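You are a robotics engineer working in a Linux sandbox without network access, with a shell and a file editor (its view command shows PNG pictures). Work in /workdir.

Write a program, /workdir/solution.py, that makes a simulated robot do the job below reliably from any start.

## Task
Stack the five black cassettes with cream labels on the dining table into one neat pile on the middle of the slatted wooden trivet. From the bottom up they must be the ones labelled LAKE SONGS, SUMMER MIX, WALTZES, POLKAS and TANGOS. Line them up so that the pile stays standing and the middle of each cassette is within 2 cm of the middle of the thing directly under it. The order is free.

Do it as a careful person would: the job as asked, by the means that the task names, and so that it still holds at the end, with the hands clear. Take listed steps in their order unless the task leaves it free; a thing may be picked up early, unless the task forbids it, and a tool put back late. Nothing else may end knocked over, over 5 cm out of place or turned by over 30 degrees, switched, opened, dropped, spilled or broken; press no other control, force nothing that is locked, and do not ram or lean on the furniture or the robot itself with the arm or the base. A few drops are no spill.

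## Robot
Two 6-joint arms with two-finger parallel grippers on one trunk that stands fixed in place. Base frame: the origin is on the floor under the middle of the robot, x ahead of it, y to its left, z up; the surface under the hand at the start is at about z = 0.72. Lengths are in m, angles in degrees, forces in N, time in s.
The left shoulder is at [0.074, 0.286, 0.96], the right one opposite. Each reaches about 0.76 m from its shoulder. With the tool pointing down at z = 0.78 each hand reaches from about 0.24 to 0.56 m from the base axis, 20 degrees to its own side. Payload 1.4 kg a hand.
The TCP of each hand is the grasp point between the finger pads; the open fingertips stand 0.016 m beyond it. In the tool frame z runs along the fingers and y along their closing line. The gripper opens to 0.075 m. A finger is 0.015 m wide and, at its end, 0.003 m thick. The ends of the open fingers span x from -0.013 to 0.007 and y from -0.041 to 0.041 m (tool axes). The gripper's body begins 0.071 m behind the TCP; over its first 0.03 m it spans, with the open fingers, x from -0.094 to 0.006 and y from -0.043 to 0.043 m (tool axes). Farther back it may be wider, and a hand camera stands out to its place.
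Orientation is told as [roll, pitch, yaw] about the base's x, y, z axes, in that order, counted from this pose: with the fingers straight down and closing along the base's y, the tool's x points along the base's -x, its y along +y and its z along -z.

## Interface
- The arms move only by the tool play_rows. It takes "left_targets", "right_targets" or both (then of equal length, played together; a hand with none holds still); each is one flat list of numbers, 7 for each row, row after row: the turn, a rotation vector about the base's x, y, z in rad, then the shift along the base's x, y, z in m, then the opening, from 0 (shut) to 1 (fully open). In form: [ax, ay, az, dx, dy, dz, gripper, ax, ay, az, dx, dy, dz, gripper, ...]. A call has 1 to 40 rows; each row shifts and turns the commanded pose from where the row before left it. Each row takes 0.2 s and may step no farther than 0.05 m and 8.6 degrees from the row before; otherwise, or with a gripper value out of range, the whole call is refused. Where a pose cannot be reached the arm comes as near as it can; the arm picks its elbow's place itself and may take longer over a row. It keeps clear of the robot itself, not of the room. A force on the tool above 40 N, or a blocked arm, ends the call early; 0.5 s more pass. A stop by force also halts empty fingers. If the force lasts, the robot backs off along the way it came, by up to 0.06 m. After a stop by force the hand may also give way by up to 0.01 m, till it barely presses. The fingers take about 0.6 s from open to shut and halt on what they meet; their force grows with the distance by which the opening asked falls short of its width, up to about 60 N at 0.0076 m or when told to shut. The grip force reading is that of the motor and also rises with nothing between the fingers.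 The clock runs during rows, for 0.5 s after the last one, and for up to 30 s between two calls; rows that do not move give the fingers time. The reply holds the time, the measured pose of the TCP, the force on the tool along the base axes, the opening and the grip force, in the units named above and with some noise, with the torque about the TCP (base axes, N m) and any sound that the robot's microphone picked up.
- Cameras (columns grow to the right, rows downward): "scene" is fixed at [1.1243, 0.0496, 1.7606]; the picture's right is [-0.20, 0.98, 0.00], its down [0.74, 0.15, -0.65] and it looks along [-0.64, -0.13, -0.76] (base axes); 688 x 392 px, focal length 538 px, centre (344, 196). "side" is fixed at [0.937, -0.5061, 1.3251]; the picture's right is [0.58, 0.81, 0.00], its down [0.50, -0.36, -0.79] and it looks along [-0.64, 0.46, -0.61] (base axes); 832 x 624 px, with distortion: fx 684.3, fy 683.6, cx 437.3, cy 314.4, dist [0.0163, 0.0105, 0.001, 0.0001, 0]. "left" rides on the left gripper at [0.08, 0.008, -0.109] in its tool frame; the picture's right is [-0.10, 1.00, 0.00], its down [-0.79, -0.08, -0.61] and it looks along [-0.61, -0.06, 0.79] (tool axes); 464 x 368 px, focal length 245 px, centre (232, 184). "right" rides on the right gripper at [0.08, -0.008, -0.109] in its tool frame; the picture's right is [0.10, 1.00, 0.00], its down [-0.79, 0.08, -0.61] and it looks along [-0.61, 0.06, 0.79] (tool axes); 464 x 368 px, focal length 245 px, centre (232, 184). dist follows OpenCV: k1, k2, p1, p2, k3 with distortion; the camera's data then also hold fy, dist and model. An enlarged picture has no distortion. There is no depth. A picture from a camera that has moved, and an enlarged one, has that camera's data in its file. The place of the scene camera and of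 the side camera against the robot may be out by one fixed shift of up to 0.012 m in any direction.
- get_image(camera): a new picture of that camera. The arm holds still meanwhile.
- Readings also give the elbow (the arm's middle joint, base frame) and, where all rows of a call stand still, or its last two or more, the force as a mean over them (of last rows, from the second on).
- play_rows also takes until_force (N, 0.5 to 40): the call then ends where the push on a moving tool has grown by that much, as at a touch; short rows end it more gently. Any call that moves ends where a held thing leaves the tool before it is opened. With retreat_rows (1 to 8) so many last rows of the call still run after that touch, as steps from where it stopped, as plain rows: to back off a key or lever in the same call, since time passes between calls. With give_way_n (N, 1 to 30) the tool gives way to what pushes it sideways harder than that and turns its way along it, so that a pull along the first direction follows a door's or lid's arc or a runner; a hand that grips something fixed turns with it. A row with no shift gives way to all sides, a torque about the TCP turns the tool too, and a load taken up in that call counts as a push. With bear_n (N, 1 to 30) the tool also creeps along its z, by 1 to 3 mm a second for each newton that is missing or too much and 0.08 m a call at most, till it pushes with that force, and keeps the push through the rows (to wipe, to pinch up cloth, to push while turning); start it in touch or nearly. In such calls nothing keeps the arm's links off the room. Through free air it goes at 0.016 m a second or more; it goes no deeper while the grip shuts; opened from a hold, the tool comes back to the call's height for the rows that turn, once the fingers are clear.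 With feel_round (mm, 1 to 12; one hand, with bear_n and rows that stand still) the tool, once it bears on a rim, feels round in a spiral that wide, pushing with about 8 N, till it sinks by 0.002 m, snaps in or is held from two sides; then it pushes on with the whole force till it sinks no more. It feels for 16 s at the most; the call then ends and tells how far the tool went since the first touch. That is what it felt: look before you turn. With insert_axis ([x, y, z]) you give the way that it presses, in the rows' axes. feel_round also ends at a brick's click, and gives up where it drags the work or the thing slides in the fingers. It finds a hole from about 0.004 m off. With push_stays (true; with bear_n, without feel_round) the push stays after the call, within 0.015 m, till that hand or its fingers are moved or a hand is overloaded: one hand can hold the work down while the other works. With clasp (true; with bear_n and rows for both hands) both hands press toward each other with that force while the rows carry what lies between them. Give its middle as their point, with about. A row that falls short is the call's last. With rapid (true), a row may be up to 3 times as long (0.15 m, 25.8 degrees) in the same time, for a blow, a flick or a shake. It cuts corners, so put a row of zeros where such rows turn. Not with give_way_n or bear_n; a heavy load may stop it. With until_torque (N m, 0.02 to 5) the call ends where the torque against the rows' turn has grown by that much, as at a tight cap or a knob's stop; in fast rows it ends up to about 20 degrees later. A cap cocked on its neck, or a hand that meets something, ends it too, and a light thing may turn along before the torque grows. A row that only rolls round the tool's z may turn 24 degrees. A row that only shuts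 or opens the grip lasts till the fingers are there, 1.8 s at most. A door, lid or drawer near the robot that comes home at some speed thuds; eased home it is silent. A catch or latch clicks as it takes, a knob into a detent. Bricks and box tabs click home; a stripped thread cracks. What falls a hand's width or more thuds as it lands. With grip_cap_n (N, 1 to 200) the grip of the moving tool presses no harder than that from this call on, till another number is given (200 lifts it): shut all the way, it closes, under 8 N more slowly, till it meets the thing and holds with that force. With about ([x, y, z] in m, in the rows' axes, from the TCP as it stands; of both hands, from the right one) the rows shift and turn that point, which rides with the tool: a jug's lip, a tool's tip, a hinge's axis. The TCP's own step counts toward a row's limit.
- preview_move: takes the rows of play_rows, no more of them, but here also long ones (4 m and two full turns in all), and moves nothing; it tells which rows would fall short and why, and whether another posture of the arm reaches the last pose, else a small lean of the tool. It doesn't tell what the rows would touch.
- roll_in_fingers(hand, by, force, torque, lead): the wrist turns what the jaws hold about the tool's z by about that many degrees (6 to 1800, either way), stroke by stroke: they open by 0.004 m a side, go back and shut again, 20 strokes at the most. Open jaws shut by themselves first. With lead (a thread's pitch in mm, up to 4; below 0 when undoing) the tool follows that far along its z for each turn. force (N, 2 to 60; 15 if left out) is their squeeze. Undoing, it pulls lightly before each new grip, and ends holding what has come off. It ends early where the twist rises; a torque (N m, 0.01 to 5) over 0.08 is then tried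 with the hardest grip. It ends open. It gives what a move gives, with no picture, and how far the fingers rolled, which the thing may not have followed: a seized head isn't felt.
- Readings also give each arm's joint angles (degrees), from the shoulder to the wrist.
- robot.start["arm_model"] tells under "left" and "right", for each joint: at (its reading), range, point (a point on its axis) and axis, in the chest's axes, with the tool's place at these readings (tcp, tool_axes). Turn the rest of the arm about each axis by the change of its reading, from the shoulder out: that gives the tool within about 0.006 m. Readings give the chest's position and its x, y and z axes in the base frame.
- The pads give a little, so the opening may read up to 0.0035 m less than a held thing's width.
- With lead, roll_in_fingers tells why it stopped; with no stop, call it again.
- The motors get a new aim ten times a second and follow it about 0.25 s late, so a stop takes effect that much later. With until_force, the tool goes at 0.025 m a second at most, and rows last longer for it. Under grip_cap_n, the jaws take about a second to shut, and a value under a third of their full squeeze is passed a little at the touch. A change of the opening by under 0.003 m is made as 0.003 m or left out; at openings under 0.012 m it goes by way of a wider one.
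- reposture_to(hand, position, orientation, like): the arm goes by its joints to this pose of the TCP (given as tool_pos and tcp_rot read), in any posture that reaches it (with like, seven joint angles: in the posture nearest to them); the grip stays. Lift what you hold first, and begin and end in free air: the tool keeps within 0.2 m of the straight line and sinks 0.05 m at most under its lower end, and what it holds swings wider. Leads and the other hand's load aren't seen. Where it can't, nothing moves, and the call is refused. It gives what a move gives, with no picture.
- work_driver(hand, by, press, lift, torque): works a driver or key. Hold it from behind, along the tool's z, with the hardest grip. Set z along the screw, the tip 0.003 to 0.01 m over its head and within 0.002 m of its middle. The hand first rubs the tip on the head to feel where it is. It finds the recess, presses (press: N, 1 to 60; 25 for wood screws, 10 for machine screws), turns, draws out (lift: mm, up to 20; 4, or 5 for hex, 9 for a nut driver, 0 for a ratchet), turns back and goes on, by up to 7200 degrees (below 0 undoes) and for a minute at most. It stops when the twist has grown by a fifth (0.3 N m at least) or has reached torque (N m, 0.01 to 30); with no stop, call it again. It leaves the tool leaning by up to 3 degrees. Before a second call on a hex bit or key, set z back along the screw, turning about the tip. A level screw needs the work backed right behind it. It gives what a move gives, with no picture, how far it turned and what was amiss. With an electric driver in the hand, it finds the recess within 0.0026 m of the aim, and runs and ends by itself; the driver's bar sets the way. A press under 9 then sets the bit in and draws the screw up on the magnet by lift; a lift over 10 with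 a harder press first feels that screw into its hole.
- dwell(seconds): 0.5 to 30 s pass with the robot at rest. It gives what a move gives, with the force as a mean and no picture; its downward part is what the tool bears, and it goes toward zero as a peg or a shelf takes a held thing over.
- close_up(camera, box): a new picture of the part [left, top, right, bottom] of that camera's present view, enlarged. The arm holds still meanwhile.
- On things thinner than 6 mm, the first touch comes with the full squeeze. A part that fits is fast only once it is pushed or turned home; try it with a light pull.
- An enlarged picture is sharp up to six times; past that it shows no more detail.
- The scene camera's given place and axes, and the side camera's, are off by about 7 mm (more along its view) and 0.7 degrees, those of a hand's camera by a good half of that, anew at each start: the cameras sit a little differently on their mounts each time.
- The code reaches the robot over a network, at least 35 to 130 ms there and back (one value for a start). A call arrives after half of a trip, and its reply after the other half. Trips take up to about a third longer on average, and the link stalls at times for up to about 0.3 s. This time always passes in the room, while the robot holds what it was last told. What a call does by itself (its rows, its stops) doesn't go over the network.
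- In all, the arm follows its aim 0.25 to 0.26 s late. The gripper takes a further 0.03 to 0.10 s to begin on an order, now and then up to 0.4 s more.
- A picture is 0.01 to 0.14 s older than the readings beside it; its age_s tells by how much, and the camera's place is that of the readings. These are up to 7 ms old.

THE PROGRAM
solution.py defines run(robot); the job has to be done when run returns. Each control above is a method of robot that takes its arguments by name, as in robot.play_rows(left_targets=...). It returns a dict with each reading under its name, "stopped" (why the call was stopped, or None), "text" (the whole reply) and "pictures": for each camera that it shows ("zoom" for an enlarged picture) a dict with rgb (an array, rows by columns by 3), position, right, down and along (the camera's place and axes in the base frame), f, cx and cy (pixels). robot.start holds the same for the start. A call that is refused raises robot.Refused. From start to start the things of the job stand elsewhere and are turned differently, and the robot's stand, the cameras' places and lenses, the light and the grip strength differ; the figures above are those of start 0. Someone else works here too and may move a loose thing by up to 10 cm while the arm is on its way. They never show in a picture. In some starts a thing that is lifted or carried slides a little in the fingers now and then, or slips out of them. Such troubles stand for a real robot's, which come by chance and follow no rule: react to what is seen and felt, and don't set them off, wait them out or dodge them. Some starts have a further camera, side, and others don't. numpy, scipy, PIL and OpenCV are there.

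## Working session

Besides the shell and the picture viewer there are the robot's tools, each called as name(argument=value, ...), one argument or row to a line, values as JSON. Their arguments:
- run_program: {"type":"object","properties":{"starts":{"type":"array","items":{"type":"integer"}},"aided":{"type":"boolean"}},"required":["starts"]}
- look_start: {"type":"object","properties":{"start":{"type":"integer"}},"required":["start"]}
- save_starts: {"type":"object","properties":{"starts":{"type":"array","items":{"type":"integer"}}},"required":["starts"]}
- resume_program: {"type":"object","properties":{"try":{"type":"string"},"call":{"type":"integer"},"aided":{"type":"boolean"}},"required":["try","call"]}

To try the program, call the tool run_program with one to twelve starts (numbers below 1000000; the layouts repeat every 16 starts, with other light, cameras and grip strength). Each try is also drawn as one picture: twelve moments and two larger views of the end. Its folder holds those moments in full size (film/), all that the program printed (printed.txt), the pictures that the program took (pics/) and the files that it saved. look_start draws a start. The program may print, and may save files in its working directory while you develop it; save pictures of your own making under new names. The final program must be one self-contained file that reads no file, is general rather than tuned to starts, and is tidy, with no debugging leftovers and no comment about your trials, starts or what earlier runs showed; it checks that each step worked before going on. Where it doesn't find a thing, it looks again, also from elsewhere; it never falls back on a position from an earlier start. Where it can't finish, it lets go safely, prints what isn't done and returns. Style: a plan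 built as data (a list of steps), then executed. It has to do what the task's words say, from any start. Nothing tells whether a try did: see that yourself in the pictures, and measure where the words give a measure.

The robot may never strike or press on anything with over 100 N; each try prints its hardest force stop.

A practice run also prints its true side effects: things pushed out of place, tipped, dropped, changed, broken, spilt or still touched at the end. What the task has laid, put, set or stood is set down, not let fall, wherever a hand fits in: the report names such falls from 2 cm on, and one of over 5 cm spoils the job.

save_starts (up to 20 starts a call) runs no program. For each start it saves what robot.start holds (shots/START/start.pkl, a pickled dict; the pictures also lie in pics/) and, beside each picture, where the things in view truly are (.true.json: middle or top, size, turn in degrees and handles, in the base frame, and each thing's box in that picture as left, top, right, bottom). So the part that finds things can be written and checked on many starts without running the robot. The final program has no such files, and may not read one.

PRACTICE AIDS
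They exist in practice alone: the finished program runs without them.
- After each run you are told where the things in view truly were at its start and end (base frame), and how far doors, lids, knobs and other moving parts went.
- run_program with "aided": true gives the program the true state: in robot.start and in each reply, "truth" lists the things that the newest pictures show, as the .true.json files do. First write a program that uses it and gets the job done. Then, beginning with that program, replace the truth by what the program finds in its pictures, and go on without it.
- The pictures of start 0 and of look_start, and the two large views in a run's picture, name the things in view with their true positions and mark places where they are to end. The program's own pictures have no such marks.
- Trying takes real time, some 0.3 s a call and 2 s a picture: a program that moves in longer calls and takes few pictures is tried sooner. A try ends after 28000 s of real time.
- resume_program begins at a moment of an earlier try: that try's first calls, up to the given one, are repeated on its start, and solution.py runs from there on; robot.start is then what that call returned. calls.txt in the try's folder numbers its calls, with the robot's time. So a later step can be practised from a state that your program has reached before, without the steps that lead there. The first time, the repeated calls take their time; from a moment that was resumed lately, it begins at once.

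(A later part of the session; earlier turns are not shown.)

```bash
cd /workdir && cat src/60_job.py src/90_dev.py build.sh
```

```text
# ----------------------------------------------------------------------------- the job

Load = namedtuple("Load", "arm title in_hand")
SIDES = {"left": 1, "right": -1}
PARK = (0.28, 0.45, 0.98)
LOOKOUTS = [(0.28, 0.32, 0.95), (0.30, 0.08, 0.95), (0.42, 0.25, 0.92)]
# For each look, the hand's turn toward its own side and its lean.
CALIBRATION_LOOKS = np.array([(0, 10), (-50, 20), (0, 35)]) * DEGREE
BARE_MATCH, COVERED_MATCH = 0.45, 0.25
MOST_HANDLINGS = 40
MOST_SETBACKS = 20

# The whole job. A step that is done already does nothing, and a step may call for further steps.
PLAN = [Step("clear_hands"), Step("survey"),
        *[Step("calibrate", (side,)) for side in SIDES],
        *[Step("stack", (level,)) for level in range(len(ORDER))]]
WAY_OUT = [Step("clear_hands"), Step("let_go"), Step("clear_hands")]


def hand_down(arm, place):
    return shifted(np.multiply(place, (1, SIDES[arm.side], 1))) @ FINGERS_DOWN


class Job:
    """The steps of the plan."""

    def __init__(self, robot):
        self.robot = robot
        self.arms = {side: Arm(robot, side) for side in SIDES}
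        self.cameras = [Camera(robot, name) for name in ("scene", "side")
                        if name in robot.start["pictures"]]
        self.table = Table()
        self.planner = Planner(self.table, list(self.arms.values()))
        self.load = None
        self.seen = set()
        self.handlings = 0

    # Moving

    def travel(self, arm, target):
        """Go to the target, or over it if it lies low, passing just clear of all that is between."""
        body, carried = tool_body(arm.opening), None
        if self.load and self.load.arm is arm:
            body, carried = np.vstack([body, cassette_body(self.load.in_hand)]), self.load.title
        start = arm.pose()
        way = np.array([start, *line(start, target, 0.018 if carried else 0.026)])
        needs = self.table.headroom(way, body, carried)
        apart = np.abs(np.subtract.outer(*[np.arange(len(way))] * 2))
        lifts = (needs - 0.01 * np.maximum(apart - 1, 0)).max(1).clip(0)
        way = arm.within_reach(shifted(lifts[:, None] * Z) @ way)
        rise = [*line(start, way[0], 0.007), way[0]] if lifts[0] > 0.003 else []
        arm.follow(np.array([*rise, *way[1:]]))

    def park(self, arm):
        target = hand_down(arm, PARK)
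        if arm.miss(target) > 0.04:
            self.travel(arm, target)
            arm.reset_aim()
        if arm.opening < 1:
            arm.set_fingers(1)

    def clear_hands(self):
        """Put down what is held, and take both hands out of the cameras' way."""
        if self.load and not self.load.arm.holds(CASSETTE[1]):
            self.load = None
        if self.load:
            arm, title, in_hand = self.load
            self.check_load()
            for spot in self.planner.free_spots(title, arm.pose() @ in_hand):
                tools = raised(spot, 0.002) @ BOTH_WAYS @ inverse(self.load.in_hand)
                if self.planner.work_costs(arm, tools, title).min() < 2:
                    self.put(spot)
                    break
            else:
                raise Setback(f"there is no place to put {title} aside")
        for arm in self.arms.values():
            self.park(arm)

    def let_go(self):
        """Lower what is held straight down until it rests on something, and open the fingers."""
        if self.load:
            arm, start = self.load.arm, self.load.arm.pose()
            with contextlib.suppress(Setback):
                self.feel_down(arm, start, start[2, 3] - TABLE_Z)
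            self.load = None
            arm.set_fingers(1)

    # Looking

    def watch(self, title, guess, span=0.015):
        """The best sighting of this cassette by a fixed camera, and that camera's place."""
        best, eye = None, None
        for camera in self.cameras:
            seen = camera.sight(guess, span, title)
            if merit(seen) > merit(best):
                best, eye = seen, place_of(camera.pose())
            if merit(best) > 1.85:
                break
        return best, eye

    def record(self, title, frame, eye):
        self.table.cassettes[title] = self.table.at_rest(frame, eye, title)
        self.seen.add(title)

    def all_cameras(self):
        """The fixed cameras, and after them the hand cameras at one lookout after another."""
        yield from self.cameras
        for arm in self.arms.values():
            for place in LOOKOUTS:
                self.travel(arm, hand_down(arm, place))
                yield arm.camera
            self.park(arm)

    def survey(self):
        """Find the trivet and every cassette that isn't covered, and judge the pile."""
        table, self.seen = self.table, set()
        if not table.cassettes:
            for camera in self.cameras:
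                table.cassettes = {**camera.align(table.cassettes), **table.cassettes}
            self.seen = set(table.cassettes)
        if not self.find_trivet(self.all_cameras(), BARE_MATCH if table.trivet is None else COVERED_MATCH):
            raise Setback("could not find the trivet")
        self.clear_hands()
        for title in reversed(ORDER):
            if title in table.cassettes and title not in self.seen and not self.covered(title):
                seen, eye = self.watch(title, table.cassettes[title])
                if merit(seen) > 1:
                    self.record(title, seen.pose, eye)
        if self.missing():
            self.find_missing()
        if table.outline is None:
            table.mark_outline()
        if table.stacked and not table.in_place(table.stacked - 1):
            table.stacked -= 1
            return [Step("survey")]
        if table.stacked < len(ORDER) and table.in_place(table.stacked):
            table.stacked += 1
        return []

    def covered(self, title):
        """Whether this cassette lies under one that has been seen, or deep in the pile."""
        if title in ORDER[:max(self.table.stacked - 1, 0)]:
            return True
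        unseen = set(ORDER) - self.seen
        return title in self.table.cassettes and self.table.lying_on(self.table.cassettes[title], unseen)

    def missing(self):
        return [title for title in ORDER if title not in self.seen and not self.covered(title)]

    def find_missing(self):
        for camera in self.all_cameras():
            for title, frame in camera.scan(self.table.trivet).items():
                if title not in self.seen:
                    self.record(title, frame, place_of(camera.pose()))
            if not self.missing():
                break
        self.clear_hands()
        if self.missing():
            raise Setback(f"could not find {', '.join(self.missing())}")

    def find_trivet(self, cameras, least):
        """Seek the trivet with these cameras unless it is where it was; tells whether it was seen."""
        known = self.table.trivet
        if known is not None and any(camera.sees_trivet(known) for camera in self.cameras):
            return True
        for camera in cameras:
            found = camera.scan_for_trivet(least)
            if found is not None:
                self.table.move_trivet(found)
                return True
        return False

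    def guide(self, arm, title, expected, span):
        """Where the hand camera finds a cassette; the arm learns from it if it hasn't been moved."""
        near = arm.camera.sight(expected, span, title)
        agreed = near and distance(near.pose, self.table.cassettes[title]) < 0.003
        if not agreed:
            far, eye = self.watch(title, self.table.cassettes[title])
            agreed = merit(far) > 1.7
            if agreed:
                before = self.table.cassettes[title]
                self.record(title, far.pose, eye)
                if not near and arm.evidence and distance(before, self.table.cassettes[title]) < 0.003:
                    dev("   BLIND guide", title)  # DEV
                    return expected
        if not near:
            raise Setback(f"{title} is not where it was")
        in_hand = inverse(arm.pose()) @ near.pose
        dev("   guide", title, round(merit(near), 2), d6(expected, near.pose), bool(agreed))  # DEV
        if agreed:
            arm.learn(in_hand, self.table.cassettes[title])
        return arm.pose() @ in_hand

    def calibrate(self, side):
        """Find the fingertips in the hand camera, then look at a few cassettes from various angles."""
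        arm = self.arms[side]
        if len(arm.evidence) > 1:
            return
        for place in [PARK] + LOOKOUTS:
            self.travel(arm, hand_down(arm, place))
            if arm.camera.find_fingers():
                break
        used = []
        for turn, lean in CALIBRATION_LOOKS:
            options = []
            for title in sorted(self.seen):
                frame = self.table.cassettes[title]
                x, y, _ = place_of(frame) - arm.chain.foot
                heading = np.arctan2(y, x) + SIDES[side] * turn
                lookout = lying(*place_of(frame), heading) @ grip_pose(0, lean, 0.07, 0.09)
                cost = min(strain(arm, lookout), 20) + 5 * abs(np.hypot(x, y) - 0.45) - SIDES[side] * y
                options.append((cost + 2 * used.count(title), title, lookout))
            _, title, lookout = min(options, key=lambda option: option[0])
            used.append(title)
            self.travel(arm, lookout)
            self.guide(arm, title, self.table.cassettes[title], 0.03 if arm.evidence else 0.06)
        self.park(arm)
        if not arm.evidence:
            raise Setback(f"the {side} arm could not be calibrated")

    def check_load(self):
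        """Make sure that the cassette is still in the fingers, and see how it sits there."""
        arm, title, in_hand = self.load
        if not arm.holds(CASSETTE[1]):
            raise Setback(f"{title} has slipped out of the fingers")
        seen = arm.camera.sight(arm.pose() @ in_hand, 0.015, title)
        dev("   load", title, round(merit(seen), 2), seen and d6(in_hand, inverse(arm.pose()) @ seen.pose), seen and place_of(inverse(arm.pose()) @ seen.pose) * 1e3)  # DEV
        if seen:
            self.load = Load(arm, title, inverse(arm.pose()) @ seen.pose)
        return bool(seen)

    def watch_load(self):
        """Check the load, and let a fixed camera correct either the arm or the seat in the fingers."""
        seat_seen = self.check_load()
        arm, title, in_hand = self.load
        seen, _ = self.watch(title, arm.pose() @ in_hand)
        dev("   held seen", round(merit(seen), 2), seen and d6(arm.pose() @ in_hand, seen.pose))  # DEV
        if merit(seen) > 1.7:
            if seat_seen:
                arm.learn(in_hand, seen.pose)
            self.load = Load(arm, title, inverse(arm.pose()) @ seen.pose)

    # Handling

    def stack(self, level):
        """The next steps toward having this level's cassette in its place."""
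        table, planner, title = self.table, self.planner, ORDER[level]
        if table.stacked > level:
            dev("   placed", title, d6(table.under(level), table.cassettes[title]))  # DEV
            return []
        if table.stacked < level:
            return [Step("stack", (level - 1,)), Step("stack", (level,))]
        self.handlings += 1
        if self.handlings > MOST_HANDLINGS:
            raise Setback("too many attempts")
        frame, goal = table.cassettes[title], planner.pile_goal(level)
        obstacle = table.lying_on(frame, [title]) or table.lying_on(goal, ORDER[:level])
        way = planner.way(obstacle) if obstacle else planner.way(title, goal)
        dev("   way", title, obstacle, round(way.cost, 2), [s.action for s in way.steps], "heading", round(yaw_of(goal) / DEGREE), "inward", round(level_distance(goal, self.table.trivet), 4))  # DEV
        if not way.steps:
            raise Setback(f"there is no way to move {obstacle or title}")
        return way.steps + [Step("clear_hands"), Step("survey"), Step("stack", (level,))]

    def approach(self, title, grasp):
        """Lower the fingers to their place at a cassette, looking at it on the way; gives its pose."""
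        arm, grip, frame = grasp.arm, grasp.grip, self.table.cassettes[title]
        self.planner.failed.append((title, arm.side, frame @ grip))
        dev("   approach", title, arm.side, "lean %.0f" % (np.arccos(-grip[2, 2]) / DEGREE), place_of(grip) * 1e3)  # DEV
        if arm.opening != grasp.opening:
            arm.set_fingers(grasp.opening)
        behind = grip[:3, 0] * (1, 1, 0) / norm(grip[:2, 0])
        self.travel(arm, raised(frame @ shifted(max(0.07 - place_of(grip) @ behind, 0.02) * behind) @ grip, 0.07))
        frame = self.guide(arm, title, frame, 0.035)
        self.check_grasp(title, grasp, frame)
        self.travel(arm, raised(frame @ grip, 0.02))
        arm.move(frame @ shifted(0.018 * Z) @ grip)
        frame = self.guide(arm, title, frame, 0.012)
        self.check_grasp(title, grasp, frame)
        if not (arm.settle(frame @ shifted(0.013 * Z) @ grip) and arm.settle(frame @ grip, 0.002)):
            raise Setback(f"the fingers did not get down beside {title}")
        dev("   down", d6(frame @ grip, arm.pose()))  # DEV
        return frame

    def check_grasp(self, title, grasp, frame):
        arm, tool = grasp.arm, frame @ grasp.grip
        room = self.table.room(raised(tool, 0.002), tool_body(grasp.opening), title)
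        way = np.array([raised(tool, 0.03), tool])
        if arm.leeway(tool) < -JOINT_GIVE or room < 0 or not arm.reaches(way):
            raise Setback(f"{title} needs another grip")

    def take(self, title, grasp):
        arm = grasp.arm
        frame = self.approach(title, grasp)
        arm.set_fingers(0)
        if not arm.holds(CASSETTE[1]):
            arm.set_fingers(1)
            raise Setback(f"the fingers did not close on {title}")
        self.planner.failed.pop()
        self.load = Load(arm, title, inverse(arm.pose()) @ frame)
        arm.move(raised(arm.pose(), 0.015))
        self.check_load()

    def tool_over(self, goal):
        """The tool's pose that lays the held cassette on the goal."""
        arm, title, in_hand = self.load
        tools = goal @ BOTH_WAYS @ inverse(in_hand)
        costs = self.planner.work_costs(arm, raised(tools, 0.002), title)
        tool = tools[np.argmin(np.minimum(costs, 100) - arm.leeway(tools))]
        if arm.leeway(tool) < -JOINT_GIVE:
            raise Setback(f"{title} sits so in the fingers that its place is out of reach")
        return tool

    def feel_down(self, arm, start, most):
        """Lower the tool from this pose in small steps until it stays behind its command."""
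        for depth in np.arange(0, most + 0.004, 0.002):
            arm.move(raised(start, -depth), 0.004)
            dev("      feel", round(depth, 4), d6(start, arm.pose()), arm.reply[arm.side + "_ft_force"])  # DEV
            if arm.pose()[2, 3] > start[2, 3] - depth + 0.0025:
                arm.relax()
                return
        raise Setback("the cassette met nothing where it was to lie")

    def put(self, goal):
        """Carry the held cassette to the goal, feel it down and let go."""
        arm, title, _ = self.load
        self.travel(arm, self.tool_over(goal))
        trivet = self.table.trivet
        if self.find_trivet(self.cameras, BARE_MATCH) and level_distance(trivet, self.table.trivet) > 0.003:
            raise Setback("the trivet has been moved")
        self.watch_load()
        target = self.tool_over(goal)
        arm.move(raised(target, 0.012))
        arm.settle(raised(target, 0.006))
        self.feel_down(arm, target, 0.007)
        self.table.cassettes[title] = arm.pose() @ self.load.in_hand
        self.load = None
        arm.set_fingers(1)

    def drag(self, title, grasp, stroke):
        """Draw a cassette along the table with the fingertips behind its edge."""
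        arm = grasp.arm
        self.approach(title, grasp)
        self.planner.failed.pop()
        direction = stroke / norm(stroke)
        arm.move(shifted(stroke + HOOK_GAP * direction) @ arm.pose(), 0.006)
        self.table.cassettes[title] = shifted(stroke) @ self.table.cassettes[title]
        arm.move(shifted(-0.008 * direction) @ arm.pose())


def execute(job, plan):
    """Work through the steps and those that they call for; tells whether all went well."""
    steps = deque(plan)
    while steps:
        step = steps.popleft()
        try:
            steps.extendleft(reversed(getattr(job, step.action)(*step.arguments) or []))
        except Exception as setback:
            print(f"{step.action}: {setback}")
            dev("SETBACK", step.action, setback, "" if isinstance(setback, Setback) else __import__("traceback").format_exc())  # DEV
            return False
    return True


def run(robot):
    robot = Spy(robot)  # DEV
    job = Job(robot)
    if any(execute(job, PLAN) for _ in range(MOST_SETBACKS)):
        print("All five cassettes are stacked.")
        return
    for step in WAY_OUT:
        execute(job, [step])
    print("Not stacked:", ", ".join(ORDER[job.table.stacked:]) or "none, but the pile is unchecked")


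np.set_printoptions(suppress=True, linewidth=200, precision=1)  # DEV
def d6(a, b):  # DEV
    d = difference(a, b); return f"{d[3:] * 1e3}mm {d[:3] / DEGREE}deg"  # DEV
class Spy:  # DEV
    calls, force = 0, 0  # DEV
    def __init__(self, robot): self.robot = robot  # DEV
    def __getattr__(self, name):  # DEV
        thing = getattr(self.robot, name)  # DEV
        if name in ("start", "Refused"): return thing  # DEV
        def call(**k):  # DEV
            Spy.calls += 1; r = thing(**k)  # DEV
            f = max(norm(r.get(s + "_ft_force", 0)) for s in SIDES)  # DEV
            if f > 14: dev("   FORCE", round(f, 1))  # DEV
            if r.get("stopped"): dev("   STOPPED", r["stopped"], [l for l in r["text"].splitlines() if not l.startswith(("left_", "right_", "chest"))])  # DEV
            return r  # DEV
        return call  # DEV
def dev(*a):  # DEV
    print(Spy.calls, *a, file=open("dev.txt", "a"))  # DEV
#!/bin/bash
cd /workdir; cat src/[0-9]*.py > prog.py; python3 -c "import prog" 
```

```bash
cd /workdir && cat src/40_arm.py src/20_geometry.py
```

```text
# -------------------------------------------------------------------------------- arms

FINGERS_DOWN = turned(Y, np.pi)
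# The joints' working range, short of their stops and of a stretched elbow, and the give beyond it.
JOINT_LIMITS = np.array([[-120, -60, 44, -82, -82, -112], [120, 110, 160, 82, 82, 112]]) * DEGREE
JOINT_GIVE = 5 * DEGREE
JOINT_STEP = np.array([5, 5, 6, 6, 8, 8]) * DEGREE
JOINT_FRICTION = np.array([0.2, 0.25, 0.35, 0.25, 0.33, 0.3]) * DEGREE
SHOULDER_FRICTION_PER_METRE = 1.1 * DEGREE
# How far the joints' readings, the arm's foot and the tool may be from the truth.
CALIBRATION_DOUBT = np.concatenate([np.array([1, 1, 1.2, 2.5, 1.3, 1.7]) * DEGREE,
                                    (0.02, 0.02, 0.012), (0.002, 0.002, 0.002)])
TRUNK_FRONT = 0.18
OPEN_WIDTH = 0.075
GRIP_FORCE = 25
# The corners of an open finger's end in the tool's frame, the tip first.
FINGER_OUTLINE = 0.001 * np.array([
    (5, 39, 16), (5, 40.4, 14.5), (5, 44.1, -5.5), (-22, 37.5, -1), (-15, 37.5, 7.7),
    (-9.4, 37.5, 14), (-6.5, 37.5, 16.2), (-4, 37.5, 16.8), (4, 37.5, 16.2)])


def tool_body(opening=1.0):
    """Spheres (x, y, z, radius) that outline the fingers, the gripper and its camera."""
    upper = [(0.004, 0.046, -0.025), (0.004, 0.05, -0.05), (-0.04, 0.044, -0.025), (-0.065, 0.044, -0.05)]
    finger = np.vstack([FINGER_OUTLINE, FINGER_OUTLINE[3:] + 0.003 * Y, upper])
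    finger = np.column_stack([finger - (1 - opening) * OPEN_WIDTH / 2 * Y, np.zeros(len(finger))])
    rest = [(x, y, -0.085, 0.015) for x in (-0.08, -0.045, -0.01) for y in (-0.04, 0, 0.04)]
    rest += [(0.045, 0, -0.11, 0.015), (0.08, 0, -0.109, 0.018), (-0.044, 0, -0.166, 0.05)]
    return np.vstack([finger, finger * (1, -1, 1, 1), rest])


OPEN_TOOL = tool_body()


def trunk_room(tools):
    """How far the gripper at these poses stays before the zone in which the robot guards its trunk."""
    return (apply(tools, OPEN_TOOL[:, :3])[..., 0] - OPEN_TOOL[:, 3]).min(-1) - TRUNK_FRONT


class Chain:
    """An arm's kinematics: heading, shoulder, elbow, and the wrist's pitch, yaw and roll."""

    def __init__(self, model, chest):
        points, axes = np.array(model["point"]) + chest, np.array(model["axis"])
        upper, fore = points[3] - points[1], points[4] - points[3]
        wrist = points[5] + axes[5] * ((points[6] - points[5]) @ axes[5])
        self.foot = np.append(points[0, :2], points[1, 2])
        self.lengths = [norm(link) for link in (points[1] - self.foot, upper, fore, wrist - points[4])]
        self.wrist = np.array(model["tool_axes"]) @ (wrist - model["tcp"] - chest)
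        self.crook = model["at"][3] * DEGREE - np.arccos(upper @ fore / norm(upper) / norm(fore))

    def tool(self, joints):
        heading, shoulder, elbow, wrist, yaw, roll = np.moveaxis(joints, -1, 0)
        offset, upper, fore, hand = self.lengths
        return (shifted(self.foot) @ turned(Z, heading) @ shifted(offset * X)
                @ turned(Y, shoulder) @ shifted(upper * Z)
                @ turned(Y, elbow - self.crook) @ shifted(fore * Z)
                @ turned(Y, wrist + self.crook) @ shifted(hand * Z)
                @ turned(X, -yaw) @ turned(Z, roll) @ shifted(-self.wrist))

    def joints(self, tool):
        """The joint angles for this pose; beyond the arm's reach the elbow is straight."""
        offset, upper, fore, hand = self.lengths
        x, y, z = np.moveaxis(place_of(tool @ shifted(self.wrist)) - self.foot, -1, 0)
        heading = np.arctan2(y, x)
        local = turned(Z, -heading) @ tool
        yaw = np.arcsin(np.clip(local[..., 1, 2], -1, 1))
        pitch = np.arctan2(local[..., 0, 2], -local[..., 2, 2])
        roll = np.arctan2(local[..., 1, 0], local[..., 1, 1])
        out, up = np.hypot(x, y) - offset - hand * np.sin(pitch), z + hand * np.cos(pitch)
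        bend = np.arccos(np.clip((out**2 + up**2 - upper**2 - fore**2) / (2 * upper * fore), -1, 1))
        shoulder = np.arctan2(out, up) - np.arctan2(fore * np.sin(bend), upper + fore * np.cos(bend))
        elbow = bend + self.crook
        return np.stack([heading, shoulder, elbow, np.pi - pitch - shoulder - elbow, yaw, roll], -1)


class HandCamera(Camera):
    """A camera that rides on an arm's gripper."""

    def __init__(self, arm):
        super().__init__(arm.robot, arm.side)
        self.arm = arm
        self.mount = inverse(arm.read_pose) @ self.first.pose

    def pose(self):
        return self.arm.pose() @ self.correction @ self.mount

    def find_fingers(self):
        """Correct the camera's place on the gripper from where it sees the open fingertips."""
        views = []
        for opening in (0, 1):
            self.arm.set_fingers(opening)
            views.append(self.zoom(self.arm.pose() @ shifted(0.01 * Z), (0.01, 0.058, 0.01)))
        before, view = views
        exposure = np.median(view.rgb / (before.rgb + 1), axis=(0, 1))
        moved = np.clip(norm(blurred(view.rgb - exposure * before.rgb, 1), axis=2) / 20 - 0.5, 0, 1)
        tool, fingers = self.arm.pose(), [FINGER_OUTLINE * (1, side, 1) for side in (-1, 1)]
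        tips, misfits = zip(*[match_silhouette(moved, view.project(tool, finger)) for finger in fingers])

        def correction(values):
            return shifted(values[:3]) @ self.mount @ turned(Z, values[3]) @ inverse(self.mount)

        def errors(values):
            expected = view.project(tool @ inverse(correction(values)), np.array(fingers)[:, 0])
            return (expected - tips).ravel()

        values = least_squares(errors, np.zeros(4)).x
        dev("   fingers", self.name, values[:3] * 1e3, round(values[3] / DEGREE, 2), "misfit %.3f %.3f" % misfits)  # DEV
        if max(misfits) > 0.05 or norm(values[:3]) > 0.016 or abs(values[3]) > 2 * DEGREE:
            return False
        self.correction = correction(values) @ self.correction
        return True


class Arm:
    """One arm, steered in the table's frame through a model that learns from sightings."""

    def __init__(self, robot, side):
        self.robot, self.side = robot, side
        self.chain = Chain(robot.start["arm_model"][side], np.array(robot.start["chest position"]))
        self.calibration = 0 * CALIBRATION_DOUBT
        self.evidence = []
        self.trim = np.zeros(6)
        self.opening = 1.0
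        self.note(robot.start)
        self.aim = self.read_pose
        self.camera = HandCamera(self)

    def note(self, reply):
        turn = Rotation.from_euler("xyz", reply[self.side + "_tcp_rot"], degrees=True)
        self.read_pose = pose(turn.as_rotvec(), reply[self.side + "_tool_pos"]) @ FINGERS_DOWN
        self.joints = self.chain.joints(self.read_pose)
        self.readings = list(reply[self.side + "_joint angles"])
        self.width = reply[self.side + "_width"]

    def model(self, joints, calibration):
        offsets, foot, tool = np.split(calibration, (6, 9))
        return shifted(foot) @ self.chain.tool(joints + offsets) @ shifted(tool)

    def pose(self):
        return self.model(self.joints, self.calibration)

    def joints_for(self, target):
        offsets, foot, tool = np.split(self.calibration, (6, 9))
        return self.chain.joints(shifted(-foot) @ target @ shifted(-tool)) - offsets

    def leeways(self, tool):
        """How far each joint stays from its limits at this pose, both as read and truly."""
        joints = np.array([self.joints_for(tool), self.chain.joints(tool)])
        return np.minimum(joints - JOINT_LIMITS[0], JOINT_LIMITS[1] - joints).min(0)

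    def leeway(self, tool):
        return self.leeways(tool).min(-1)

    def learn(self, in_hand, on_table):
        """Calibrate on a thing whose pose is known both against the tool and on the table."""
        self.evidence.append((self.joints, in_hand, on_table))
        joints, in_hand, on_table = map(np.array, zip(*self.evidence))
        doubt = np.tile(np.repeat([0.4 * DEGREE, 0.002], 3), (len(joints), 1))
        doubt[-1, 3:] /= 3  # the arm's present posture matters most

        def errors(scaled):
            expected = self.model(joints, scaled * CALIBRATION_DOUBT) @ in_hand
            return np.append(difference(expected, on_table) / doubt, scaled)

        start = self.calibration / CALIBRATION_DOUBT
        self.calibration = least_squares(errors, start, loss="soft_l1", f_scale=2).x * CALIBRATION_DOUBT

    def rows(self, aims):
        """The argument that commands these poses, one for each row."""
        steps = difference(np.array([self.aim, *aims[:-1]]), np.array(aims))
        rows = np.column_stack([steps, np.full(len(steps), self.opening)])
        return {self.side + "_targets": rows.ravel().tolist()}

    def reaches(self, path):
        """Whether the robot would go to these tool poses without falling short."""
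        text = self.robot.preview_move(**self.rows(self.aim_for(self.joints_for(path))))["text"]
        if "fall short" in text: dev("   PREVIEW", text)  # DEV
        return "fall short" not in text

    def play(self, aims, **options):
        for first in range(0, len(aims), 40):
            part = aims[first:first + 40]
            reply = self.robot.play_rows(**self.rows(part), **options)
            self.reply = reply  # DEV
            self.note(reply)
            self.aim = part[-1]
            if reply["stopped"]:
                self.aim = self.read_pose
                raise Setback(f"the {self.side} arm was stopped: {reply['stopped']}")

    def aim_for(self, joints):
        """The command for these joint angles; the robot would shift one that it can't reach."""
        low, high = JOINT_LIMITS
        return self.chain.tool(np.clip(joints + self.trim, low - JOINT_GIVE, high + JOINT_GIVE))

    def follow(self, path):
        """Move along these tool poses, leading each joint by its friction on the way."""
        friction = JOINT_FRICTION.copy()
        friction[1] += SHOULDER_FRICTION_PER_METRE * norm((place_of(path[-1]) - self.chain.foot)[:2])
        before, lead, aims = self.joints, 0, [self.aim]
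        for after in self.joints_for(path):
            rows = int(np.abs((after - before) / JOINT_STEP).max()) + 1
            lead = np.clip(lead + 4 * (after - before), -friction, friction)
            for joints in np.linspace(before, after, rows + 1)[1:]:
                aims.extend(line(aims[-1], self.aim_for(joints + lead), 0.029))
            before = after
        self.play(aims[1:] + [aims[-1], self.aim_for(before)])
        if self.miss(path[-1]) > 0.025:
            self.aim = self.read_pose
            raise Setback(f"the {self.side} arm did not get to its place")

    def move(self, target, step=0.008):
        self.follow(line(self.pose(), target, step))

    def settle(self, target, tolerance=0.0015):
        """Close in on a nearby pose; tells whether the tool got there."""
        for _ in range(5):
            self.move(target, 0.004)
            dev("      settle", d6(target, self.pose()), (self.chain.joints(self.aim) - self.joints) / DEGREE, self.joints / DEGREE)  # DEV
            if self.miss(target) < tolerance:
                return True
            error = self.joints_for(target) - self.joints
            self.trim = np.clip(self.trim + 0.4 * error, -0.6 * DEGREE, 0.6 * DEGREE)
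        return self.miss(target) < 2.5 * tolerance

    def relax(self):
        """Stop pressing: command the pose that the arm has."""
        self.play([*line(self.aim, self.aim_for(self.joints), 0.029)])

    def within_reach(self, path):
        """The path, shifted and leant where it nears the trunk or would strain the arm."""
        path = shifted(np.outer(-trunk_room(path).clip(max=0), X)) @ path
        for _ in range(50):
            folded = np.sign(self.joints_for(path)[:, 2] - np.pi / 2)
            steps = 0.002 * folded * (self.leeways(path)[:, 2] < 0)
            outward = (place_of(path) - self.chain.foot) * (1, 1, 0)
            path = shifted(outward * (steps / norm(outward, axis=1))[:, None]) @ path
        return self.model(np.clip(self.joints_for(path), *JOINT_LIMITS), self.calibration)

    def reset_aim(self):
        """Put the robot's commanded pose where it is meant to be, as rows only add to it."""
        angles = Rotation.from_matrix((self.aim @ FINGERS_DOWN)[:3, :3]).as_euler("xyz", degrees=True)
        before = self.read_pose  # DEV
        with contextlib.suppress(self.robot.Refused):
            self.note(self.robot.reposture_to(hand=self.side, position=place_of(self.aim).tolist(),
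                                              orientation=angles.tolist(), like=self.readings))
        dev("      reset", d6(self.aim, before), "->", d6(self.aim, self.read_pose))  # DEV

    def miss(self, target):
        error = difference(self.pose(), target)
        return max(0.06 * norm(error[:3]), norm(error[3:]))

    def set_fingers(self, opening):
        self.opening = opening
        self.play([self.aim] * 4, grip_cap_n=GRIP_FORCE)

    def holds(self, width):
        return self.opening == 0 and abs(self.width - width) < 0.005


class Setback(Exception):
    """A step did not work out; the job looks again and plans anew."""


# ---------------------------------------------------------------------------- geometry

X, Y, Z = np.eye(3)
DEGREE = np.pi / 180
inverse = np.linalg.inv
norm = np.linalg.norm


def pose(turn=(0, 0, 0), shift=(0, 0, 0)):
    """The pose, or array of poses, with these rotation vectors and shifts."""
    turn, shift = np.broadcast_arrays(np.asarray(turn, float), np.asarray(shift, float))
    result = np.tile(np.eye(4), turn.shape[:-1] + (1, 1))
    rotations = Rotation.from_rotvec(turn.reshape(-1, 3).copy()).as_matrix()
    result[..., :3, :3] = rotations.reshape(turn.shape[:-1] + (3, 3))
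    result[..., :3, 3] = shift
    return result


def turned(axis, angle):
    return pose(turn=np.multiply.outer(angle, axis))


def shifted(shift):
    return pose(shift=shift)


def raised(frame, height):
    return shifted(height * Z) @ frame


def place_of(frame):
    return frame[..., :3, 3]


def turn_of(frame):
    turns = Rotation.from_matrix(frame[..., :3, :3].reshape(-1, 3, 3)).as_rotvec()
    return turns.reshape(frame.shape[:-2] + (3,))


def yaw_of(frame):
    return np.arctan2(frame[1, 0], frame[0, 0])


def tilt_of(frame):
    return np.arccos(np.clip(frame[2, 2], -1, 1))


def lying(x, y, z, yaw):
    return pose(yaw * Z, (x, y, z))


def apply(frame, points):
    return points @ np.swapaxes(frame[..., :3, :3], -1, -2) + frame[..., None, :3, 3]


def difference(start, end):
    """The turn and the shift from one pose to another, in the outer axes."""
    return np.concatenate([turn_of(end @ inverse(start)), place_of(end) - place_of(start)], -1)


def distance(a, b):
    return norm(place_of(a) - place_of(b))


def level_distance(a, b):
    return norm((place_of(a) - place_of(b))[:2])


def yaw_between(a, b):
    """The smallest turn from a to b for things that look alike from both ends."""
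    return (yaw_of(b) - yaw_of(a) + np.pi / 2) % np.pi - np.pi / 2


def line(start, end, step):
    """Poses along the straight way from start to end, without the start."""
    turn, shift = np.split(difference(start, end), 2)
    count = int(max(norm(shift), 0.2 * norm(turn)) / step) + 1
    share = np.linspace(0, 1, count + 1)[1:, None]
    poses = pose(share * turn) @ start
    poses[:, :3, 3] = place_of(start) + share * shift
    return poses


def grid(xs, ys):
    x, y = np.meshgrid(xs, ys)
    return np.stack([x, y, 0 * x], -1)
```

```bash
cd /workdir && cat src/30_vision.py; cat plansim.py t11.py rep.sh test_drop.py test_noside.py ed.py
```

```text
# ------------------------------------------------------------------------------ vision

def blurred(image, sigma):
    return cv2.GaussianBlur(image, (0, 0), sigma)


def detail(image, sigma):
    return image - blurred(image, sigma)


def picture_pose(picture):
    axes = np.column_stack([picture["right"], picture["down"], picture["along"]])
    return pose(Rotation.from_matrix(axes).as_rotvec(), picture["position"])


class View:
    """A picture and the pose of its camera."""

    def __init__(self, picture, camera_pose):
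        self.pose = camera_pose
        self.rgb = np.asarray(picture["rgb"], np.float32)
        self.grey = blurred(self.rgb[..., 1:].mean(2), 0.7)
        self.size = np.array(self.grey.shape[::-1])
        self.focal = picture["f"]
        self.centre = np.array([picture["cx"], picture["cy"]]) - 0.5

    def project(self, frame, points):
        seen = apply(inverse(self.pose) @ frame, points)
        return self.centre + self.focal * seen[..., :2] / np.maximum(seen[..., 2:], 1e-3)

    def flatten(self, image, frame, half, step):
        """The image as it lies on the frame's plane, 2 * half + 1 cells wide and high."""
        lens = np.array([[self.focal, 0, self.centre[0]], [0, self.focal, self.centre[1]], Z])
        cells = np.array([[step, 0, -half[0] * step], [0, step, -half[1] * step], Z])
        warp = lens @ (inverse(self.pose) @ frame)[:3, [0, 1, 3]] @ cells
        return cv2.warpPerspective(image, warp, tuple(int(2 * n + 1) for n in half),
                                   flags=cv2.INTER_LINEAR | cv2.WARP_INVERSE_MAP,
                                   borderMode=cv2.BORDER_REPLICATE)


class Pattern:
    """The light and dark parts of a flat face, to be sought in pictures."""

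    def __init__(self, shade, half, step, wooden=False):
        self.step, self.wooden = step, wooden
        self.half = np.round(np.array(half) / step).astype(int)
        fine = grid(*[np.arange(-3 * n - 1, 3 * n + 2) * step / 3 for n in self.half])
        image = cv2.resize(shade(fine).astype(np.float32), tuple(2 * self.half + 1),
                           interpolation=cv2.INTER_AREA)
        image = detail(blurred(image, 0.9), 0.006 / step)
        self.image = (image - image.mean()) / (image.std() * image.size)

    def search(self, view, frames, span, count=1):
        """Matches (score, pose) within span of each frame and in its plane, the best first."""
        source, grain = view.grey, 4
        if self.wooden:
            source, grain = np.log(blurred(view.rgb[..., 0], 0.7) + 20), 0.03
        reach, (across, along) = int(span / self.step), self.half
        matches = []
        for frame in frames:
            flat = view.flatten(source, frame, self.half + reach, self.step)
            flat = detail(flat, 0.006 / self.step)
            energy = cv2.boxFilter(flat * flat, -1, self.image.shape[::-1])
            scores = cv2.matchTemplate(flat, self.image, cv2.TM_CCORR)
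            scores /= np.sqrt(energy[along:-along, across:-across] + grain ** 2)
            for _ in range(count):
                _, score, _, cell = cv2.minMaxLoc(scores)
                shift = np.append(np.array(cell) - reach, 0) * self.step
                matches.append((score, frame @ shifted(shift)))
                cv2.circle(scores, cell, int(0.04 / self.step), -1, -1)
        return sorted(matches, key=lambda match: -match[0])


def label_shade(points):
    x, y = np.abs(points[..., 0]), points[..., 1]
    label = (x < LABEL_HALF[0]) & (np.abs(y - LABEL_Y) < LABEL_HALF[1])
    beyond = np.stack([x, np.abs(y - WINDOW_Y)], -1) - WINDOW_HALF + WINDOW_ROUND
    window = norm(np.maximum(beyond, 0), axis=-1) < WINDOW_ROUND
    return label & ~window | (np.hypot(x - HUB_X, y - WINDOW_Y) < HUB_RADIUS)


def trivet_shade(points):
    x, y = np.abs(points[..., 0]), np.abs(points[..., 1])
    gap = np.abs((x + SLAT_PITCH / 2) % SLAT_PITCH - SLAT_PITCH / 2) < SLAT_GAP / 2
    inside = (x < TRIVET[0] / 2 - 0.004) & (y < TRIVET[1] / 2)
    return ~(gap & inside & (np.abs(y - ROD_Y) > ROD_WIDTH / 2))


def label_outline():
    """Points on the label's edges, and at each the direction from light to dark."""
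    points, normals = [], []
    for half, y, corner, sign in ((LABEL_HALF, LABEL_Y, 0.003, 1),
                                  (WINDOW_HALF, WINDOW_Y, WINDOW_ROUND, -1)):
        for (out, along), (depth, length) in (((X, Y), half), ((Y, X), half[::-1])):
            spots = np.linspace(corner - length, length - corner, int(length / 0.001))
            for side, spot in itertools.product((-1, 1), spots):
                points.append(y * Y + side * depth * out + spot * along)
                normals.append(side * sign * out)
    for side, angle in itertools.product((-1, 1), np.arange(16) * np.pi / 8):
        normals.append(np.cos(angle) * X + np.sin(angle) * Y)
        points.append(side * HUB_X * X + WINDOW_Y * Y + HUB_RADIUS * normals[-1])
    return np.array(points), np.array(normals)


LABEL_COARSE = Pattern(label_shade, (0.048, 0.030), 0.002)
LABEL_FINE = Pattern(label_shade, (0.049, 0.030), 0.001)
TRIVET_COARSE = Pattern(trivet_shade, (0.100, 0.076), 0.002, wooden=True)
TRIVET_FINE = Pattern(trivet_shade, (0.105, 0.080), 0.001, wooden=True)
LABEL_OUTLINE = label_outline()
TITLES = {title: blurred(np.float32([[cell == "." for cell in row] for row in art.split()]), 0.7)
          for title, art in LETTERING.items()}


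def seek_edges(view, image, frame, outline, reach):
    """The steepest fall of brightness within reach pixels of each point of the outline."""
    points, normals = outline
    pixels = view.project(frame, points)
    along = view.project(frame, points + 1e-4 * np.cross(Z, normals)) - pixels
    across = along[:, ::-1] * (1, -1) / (norm(along, axis=1, keepdims=True) + 1e-12)
    outward = view.project(frame, points + 1e-4 * normals) - pixels
    across *= np.sign((outward * across).sum(1, keepdims=True))
    steps = np.arange(-reach - 1.5, reach + 1.6, 0.5)
    spots = np.float32(pixels[:, None] + steps[:, None] * across[:, None])
    profile = cv2.remap(image, spots, None, cv2.INTER_LINEAR, borderMode=cv2.BORDER_REPLICATE)
    fall, steps = profile[:, :-4] - profile[:, 4:], steps[2:-2]
    best = 1 + np.argmax((fall * (1 - 0.4 * (steps / reach) ** 2))[:, 1:-1], axis=1)
    before, peak, after = (fall[np.arange(len(best)), best + k] for k in (-1, 0, 1))
    fraction = (before - after) / 2 / np.minimum(before - 2 * peak + after, -1e-6)
    offsets = steps[best] + 0.5 * np.clip(fraction, -1, 1)
    inside = ((pixels > 2) & (pixels < view.size - 3)).all(1)
    clear = inside & (peak > max(6, 0.3 * np.percentile(peak, 80)))
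    return pixels + offsets[:, None] * across, across, clear, inside


def fit_outline(view, image, outline, guess, doubt):
    """Fit an outline's pose to the image; also gives the share of its edges that were found."""
    points, frame, glow = outline[0], guess, 0.0
    prior = np.append(np.repeat(doubt, 3) ** -2.0, 4)
    millimetre = 0.001 * view.focal / distance(view.pose, guess)
    for reach in np.maximum(1.5, millimetre * np.array([3, 2, 1.2, 0])):
        edges, across, clear, inside = seek_edges(view, image, frame, outline, reach)
        for attempt in range(3):
            local = inverse(view.pose) @ frame
            seen = apply(local, points)
            error = ((edges - view.project(frame, points)) * across).sum(1) - glow
            slope = np.column_stack([across, -(across * seen[:, :2]).sum(1) / seen[:, 2]])
            slope = slope * view.focal / seen[:, 2:] @ local[:3, :3]
            slopes = np.column_stack([np.cross(points, slope), slope, np.ones(len(slope))])
            tolerance = max(0.4, reach / 3 / (attempt + 1))
            weight = 10 * clear / (1 + (error / tolerance) ** 2) ** 2
            back = np.append(difference(np.eye(4), inverse(frame) @ guess), -glow)
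            change = np.linalg.solve(slopes.T @ (slopes * weight[:, None]) + np.diag(prior),
                                     slopes.T @ (weight * error) + prior * back)
            frame, glow = frame @ pose(change[:3], change[3:6]), glow + change[6]
    return frame, np.mean(clear & (np.abs(error) < 1)) / max(inside.mean(), 0.7)


def read_title(view, frame):
    """The title on the label with this pose, or None where it can't be told."""
    strip = view.flatten(view.rgb.min(2), frame @ shifted(TITLE_Y * Y), (123, 26), 0.001 / 3)
    strip = blurred(strip[::-1], 2.0)
    scores = {title: max(cv2.matchTemplate(strip[row::3, column::3], art, cv2.TM_CCOEFF_NORMED).max()
                         for row in range(3) for column in range(3))
              for title, art in TITLES.items()}
    best, second = sorted(scores, key=scores.get, reverse=True)[:2]
    return best if scores[best] > max(0.55, scores[second] + 0.1) else None


Sighting = namedtuple("Sighting", "pose title share")


def merit(sighting):
    return sighting.share + bool(sighting.title) if sighting else 0


def find_label(view, guess, span, title=None):
    """The label within span of the guess, unless it bears another title than the given one."""
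    frames = [guess @ pose(yaw * DEGREE * Z, rise * Z)
              for yaw in (0, -6, 6) for rise in (0, -0.3 * span, 0.3 * span)]
    starts = [frame for _, frame in LABEL_FINE.search(view, frames, span, count=2)[:5]]
    best = None
    for start in starts + [guess]:
        frame, share = fit_outline(view, view.grey, LABEL_OUTLINE, start, (0.3, 0.05))
        if share < 0.5:
            continue
        read = read_title(view, frame)
        doubtful = share < 0.75 and distance(frame, guess) > 0.004
        if read is None and (doubtful or LABEL_FINE.search(view, [frame], 0)[0][0] < 0.55):
            continue
        if title in (read, None) or read is None:
            best = max(best, Sighting(frame, read, share), key=merit)
        if merit(best) > 1.85:
            break
    return best


def match_silhouette(mask, corners, half=30, reach=40):
    """Where in the mask the first of these corners lies, going by the shape around it, and the misfit."""
    near = np.round(corners[0]).astype(int)
    shape = np.zeros((2 * half + 1, 2 * half + 1), np.uint8)
    cv2.fillPoly(shape, [np.int32(16 * (corners - near + half))], 255, cv2.LINE_AA, shift=4)
    patch = cv2.getRectSubPix(mask, (2 * (half + reach) + 1,) * 2, near.astype(float))
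    misfits = cv2.matchTemplate(patch, blurred(np.float32(shape / 255), 1), cv2.TM_SQDIFF)
    misfit, _, cell, _ = cv2.minMaxLoc(misfits)
    return corners[0] + cell - reach, misfit / shape.size


def distinct(matches, least, count):
    """The poses of the best matches that lie well apart."""
    kept = []
    for score, frame in matches:
        if score > least and all(distance(frame, other) > 0.04 for other in kept):
            kept.append(frame)
    return kept[:count]


def laid_flat(frame, eye, height):
    """The level pose at this height that lies on the same line of sight."""
    ray = place_of(frame) - eye
    return lying(*(eye + ray * (height - eye[2]) / ray[2]), yaw_of(frame))


class Camera:
    """One of the robot's cameras, with a correction of its given pose."""

    def __init__(self, robot, name):
        self.robot, self.name = robot, name
        picture = robot.start["pictures"][name]
        self.first = View(picture, picture_pose(picture))
        self.correction = np.eye(4)

    def pose(self):
        return self.correction @ self.first.pose

    def look(self):
        return View(self.robot.get_image(camera=self.name)["pictures"][self.name], self.pose())

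    def zoom(self, frame, half):
        """An enlarged view of the box with these half sizes, or None if it is out of sight."""
        corners = np.array(list(itertools.product((-1, 1), repeat=3))) * half
        pixels = self.first.project(self.first.pose @ inverse(self.pose()) @ frame, corners)
        size = self.first.size
        low, high = np.clip([pixels.min(0), pixels.max(0)], 0, size)
        if (high - low).min() < 8:
            return None
        extent = size * max(((high - low) / size).max(), 1 / 6)
        corner = np.clip((low + high - extent) / 2, 0, size - extent)
        box = np.clip([corner, corner + extent], 0, size).round(1).ravel().tolist()
        return View(self.robot.close_up(camera=self.name, box=box)["pictures"]["zoom"], self.pose())

    def sight(self, guess, span, title=None):
        """Take a close look at the cassette that is expected at this pose."""
        view = self.zoom(guess, CASSETTE / 2 + span * np.array([1, 1, 0.3]))
        return view and find_label(view, guess, span, title)

    def scan(self, pile=None):
        """All the cassettes in sight that lie flat, or lean against this pile, by their titles."""
        view, yaws = self.look(), turned(Z, np.arange(0, 360, 10) * DEGREE)
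        flat = lying(*WORK_MIDDLE, TABLE_Z + CASSETTE[2], 0) @ yaws
        guesses = distinct(LABEL_COARSE.search(view, flat, WORK_SPAN, count=5), 0.35, 8)
        if pile is not None:
            leaning = [pile @ bearing @ pose(tilt * DEGREE * Y, (0.075, 0, 0.025)) @ yaw
                       for bearing in yaws[::3] for tilt in (22, 38, 54) for yaw in yaws]
            guesses += distinct(LABEL_COARSE.search(view, leaning, 0.03), 0.35, 3)
        sightings = [self.sight(guess, 0.02) for guess in guesses]
        return {seen.title: seen.pose for seen in sorted(sightings, key=merit) if merit(seen) > 1}

    def match_trivet(self, guess):
        """How well the slats match at the guess, and the score and pose of the best match near it."""
        view = self.zoom(guess, TRIVET / 2 + (0.04, 0.04, 0))
        if view is None:
            return 0, 0, guess
        slats = raised(guess, -SLAT_DEPTH)
        there, _ = TRIVET_FINE.search(view, [slats], 0.003)[0]
        best, found = TRIVET_FINE.search(view, slats @ turned(Z, np.arange(-4, 5) * DEGREE), 0.03)[0]
        dev("   trivet", self.name, round(best, 2), round(there, 2), round(distance(slats, found), 4))  # DEV
        return there, best, raised(found, SLAT_DEPTH)

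    def sees_trivet(self, known):
        """Whether the trivet still has this pose; most of it may be covered."""
        there, best, _ = self.match_trivet(known)
        return there > max(0.18, best - 0.08)

    def scan_for_trivet(self, least):
        frames = [lying(*WORK_MIDDLE, TABLE_Z + TRIVET[2], yaw * DEGREE) for yaw in range(0, 180, 3)]
        for guess in distinct(TRIVET_COARSE.search(self.look(), frames, WORK_SPAN), 0.2, 3):
            _, score, found = self.match_trivet(guess)
            if score > least:
                return found
        return None

    def align(self, known):
        """Level the camera on the cassettes it sees and match it to those already known."""
        sightings, eye = self.scan(), place_of(self.first.pose)
        doubt = np.repeat([0.5 * DEGREE, 0.002], 3)

        def correction(scaled):
            return shifted(eye) @ pose(DEGREE * scaled[:3], 0.015 * scaled[3:]) @ shifted(-eye)

        def errors(scaled):
            terms, fix = [scaled], correction(scaled)
            for title, seen in sightings.items():
                flat = laid_flat(fix @ seen, eye + 0.015 * scaled[3:], TABLE_Z + CASSETTE[2])
                terms.append(difference(fix @ seen, flat) / doubt)
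                if title in known:
                    terms.append(2 * difference(flat, known[title]) / doubt)
            return np.concatenate(terms)

        self.correction = correction(least_squares(errors, np.zeros(6), loss="soft_l1", f_scale=2).x)
        return {title: laid_flat(self.correction @ seen, place_of(self.pose()), TABLE_Z + CASSETTE[2])
                for title, seen in sightings.items()}
from dev import *
import show,sys,time
class Fake:
    def __init__(s,st):s.start=st
def layout(i):
    T=show.truth(i);cs=[t for t in T if t['name']=='cassette'];tv=[t for t in T if 'trivet' in t['name']][0]
    return [lying(*t['centre'][:2],.731,t['yaw']*DEGREE) for t in cs],lying(*tv['centre'][:2],.728,tv['yaw']*DEGREE)
def sim(i,wr,moved=None):
    job=Job(Fake(show.load(i)));cs,tv=layout(i);tb=job.table
    tb.cassettes=dict(zip(ORDER,cs));tb.trivet=tv;tb.mark_outline()
    if moved is not None:tb.cassettes[ORDER[moved[0]]]=shifted(moved[1])@cs[moved[0]]
    for a in job.arms.values():a.calibration[3]=wr*DEGREE;a.calibration[6]=wr*.0044
    out=[];w=job.planner.way
    def way(*a,**k):
        r=w(*a,**k);job.lastcost=r.cost;return r
    job.planner.way=way
    for level in range(5):
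        for k in range(5):
            try:steps=job.stack(level)
            except Setback as e:out.append('FAIL '+str(e));return out
            s=steps[0];t,g=s.arguments[:2];tag=f"{t[0]}{g.arm.side[0]}{np.arccos(-g.grip[2,2])/DEGREE:.0f}/{job.lastcost:.1f}"
            if s.action=='drag':tb.cassettes[t]=shifted(s.arguments[2])@tb.cassettes[t];out.append('pull%.0f:'%(norm(s.arguments[2])*1e3)+tag)
            else:
                tb.cassettes[t]=steps[1].arguments[0]
                if tb.in_place(level):tb.stacked+=1;out.append(tag);break
                out.append('relay:'+tag)
        else:out.append('FAIL loop');return out
    out.append('in %.0f hd %.0f'%(level_distance(tb.cassettes[ORDER[0]],tv)*1e3,yaw_of(tb.cassettes[ORDER[0]])/DEGREE))
    return out
if __name__=='__main__':
  for i in range(16):
    for wr in (-6,0,6):
        t=time.time();print(i,wr,*sim(i,wr),'(%.0fs)'%(time.time()-t))
from plansim import *
import plansim
rng=np.random.default_rng(int(sys.argv[1]));n=0
for k in range(60):
    i=rng.integers(16);c=rng.choice([0,1,0,1,2,3,4]);a=rng.uniform(0,6.28);d=np.array([np.cos(a),np.sin(a),0])*.1;wr=rng.choice([-5,-3,3,5])
    cs,tv=layout(i);tb=Table();tb.cassettes=dict(zip(ORDER,cs));tb.trivet=tv;f=shifted(d)@cs[c]
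    if tb.room(raised(f,.002),CASSETTE_BODY,ORDER[c])<.005:continue
    n+=1;t=time.time();o=sim(i,wr,(c,d))
    if 'FAIL' in o[-1] or len(o)>10:print(i,wr,ORDER[c],place_of(f)[:2]*1e3,*o,'%.0fs'%(time.time()-t))
print(n)
#!/bin/bash
cd /workdir; for r in "$@"; do for d in runs/${r}*; do echo "== $d"; grep -E "TESTDROP|held|SETBACK|BLIND|placed|FORCE|way|Error|line " $d/dev.txt | awk '!($2=="placed" && s[$3 $4 $5 $6]++)' | sed 's/; the commanded pose is now the measured one//; s/  */ /g' | cut -c1-140; done; done


_put = Job.put
def put(self, goal):
    arm, title, in_hand = self.load
    if not hasattr(self, "rng"):
        self.rng = np.random.default_rng(int(abs(self.robot.start["left_joint angles"][0]) * 1000 + self.table.trivet[0, 3] * 1e5)); self.dropped = set()
    if title in self.dropped or level_distance(goal, self.table.trivet) > 0.03 or self.rng.random() < (0.7, 0.5, 0.2, 0.1, 0.0)[ORDER.index(title)]:
        return _put(self, goal)
    self.dropped.add(title)
    follow = arm.follow
    gap = self.rng.uniform(0.04, 0.08)
    def cut(path):
        near = norm((place_of(path @ in_hand) - place_of(goal))[:, :2], axis=1) < gap
        k = np.argmax(near) if near.any() else len(path) - 1
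        end = path[k] if k == 0 else min(line(path[k - 1], path[k], 0.002), key=lambda p: abs(level_distance(p @ in_hand, goal) - gap))
        follow(np.array([*path[:k], end]))
    arm.follow = cut
    try: self.travel(arm, self.tool_over(goal))
    finally: arm.follow = follow
    dev("TESTDROP", title, d6(goal, arm.pose() @ in_hand))
    arm.set_fingers(1)
    raise Setback("test drop")
Job.put = put
MOST_SETBACKS = 10


_init = Job.__init__
def init(self, robot):
    _init(self, robot); self.cameras = self.cameras[:1]
Job.__init__ = init
def sub(f,*pairs):
    p='/workdir/src/'+f;s=open(p).read()
    for a,b in zip(pairs[::2],pairs[1::2]):
        assert s.count(a)==1,(f,s.count(a),a)
        s=s.replace(a,b)
    open(p,'w').write(s)
```

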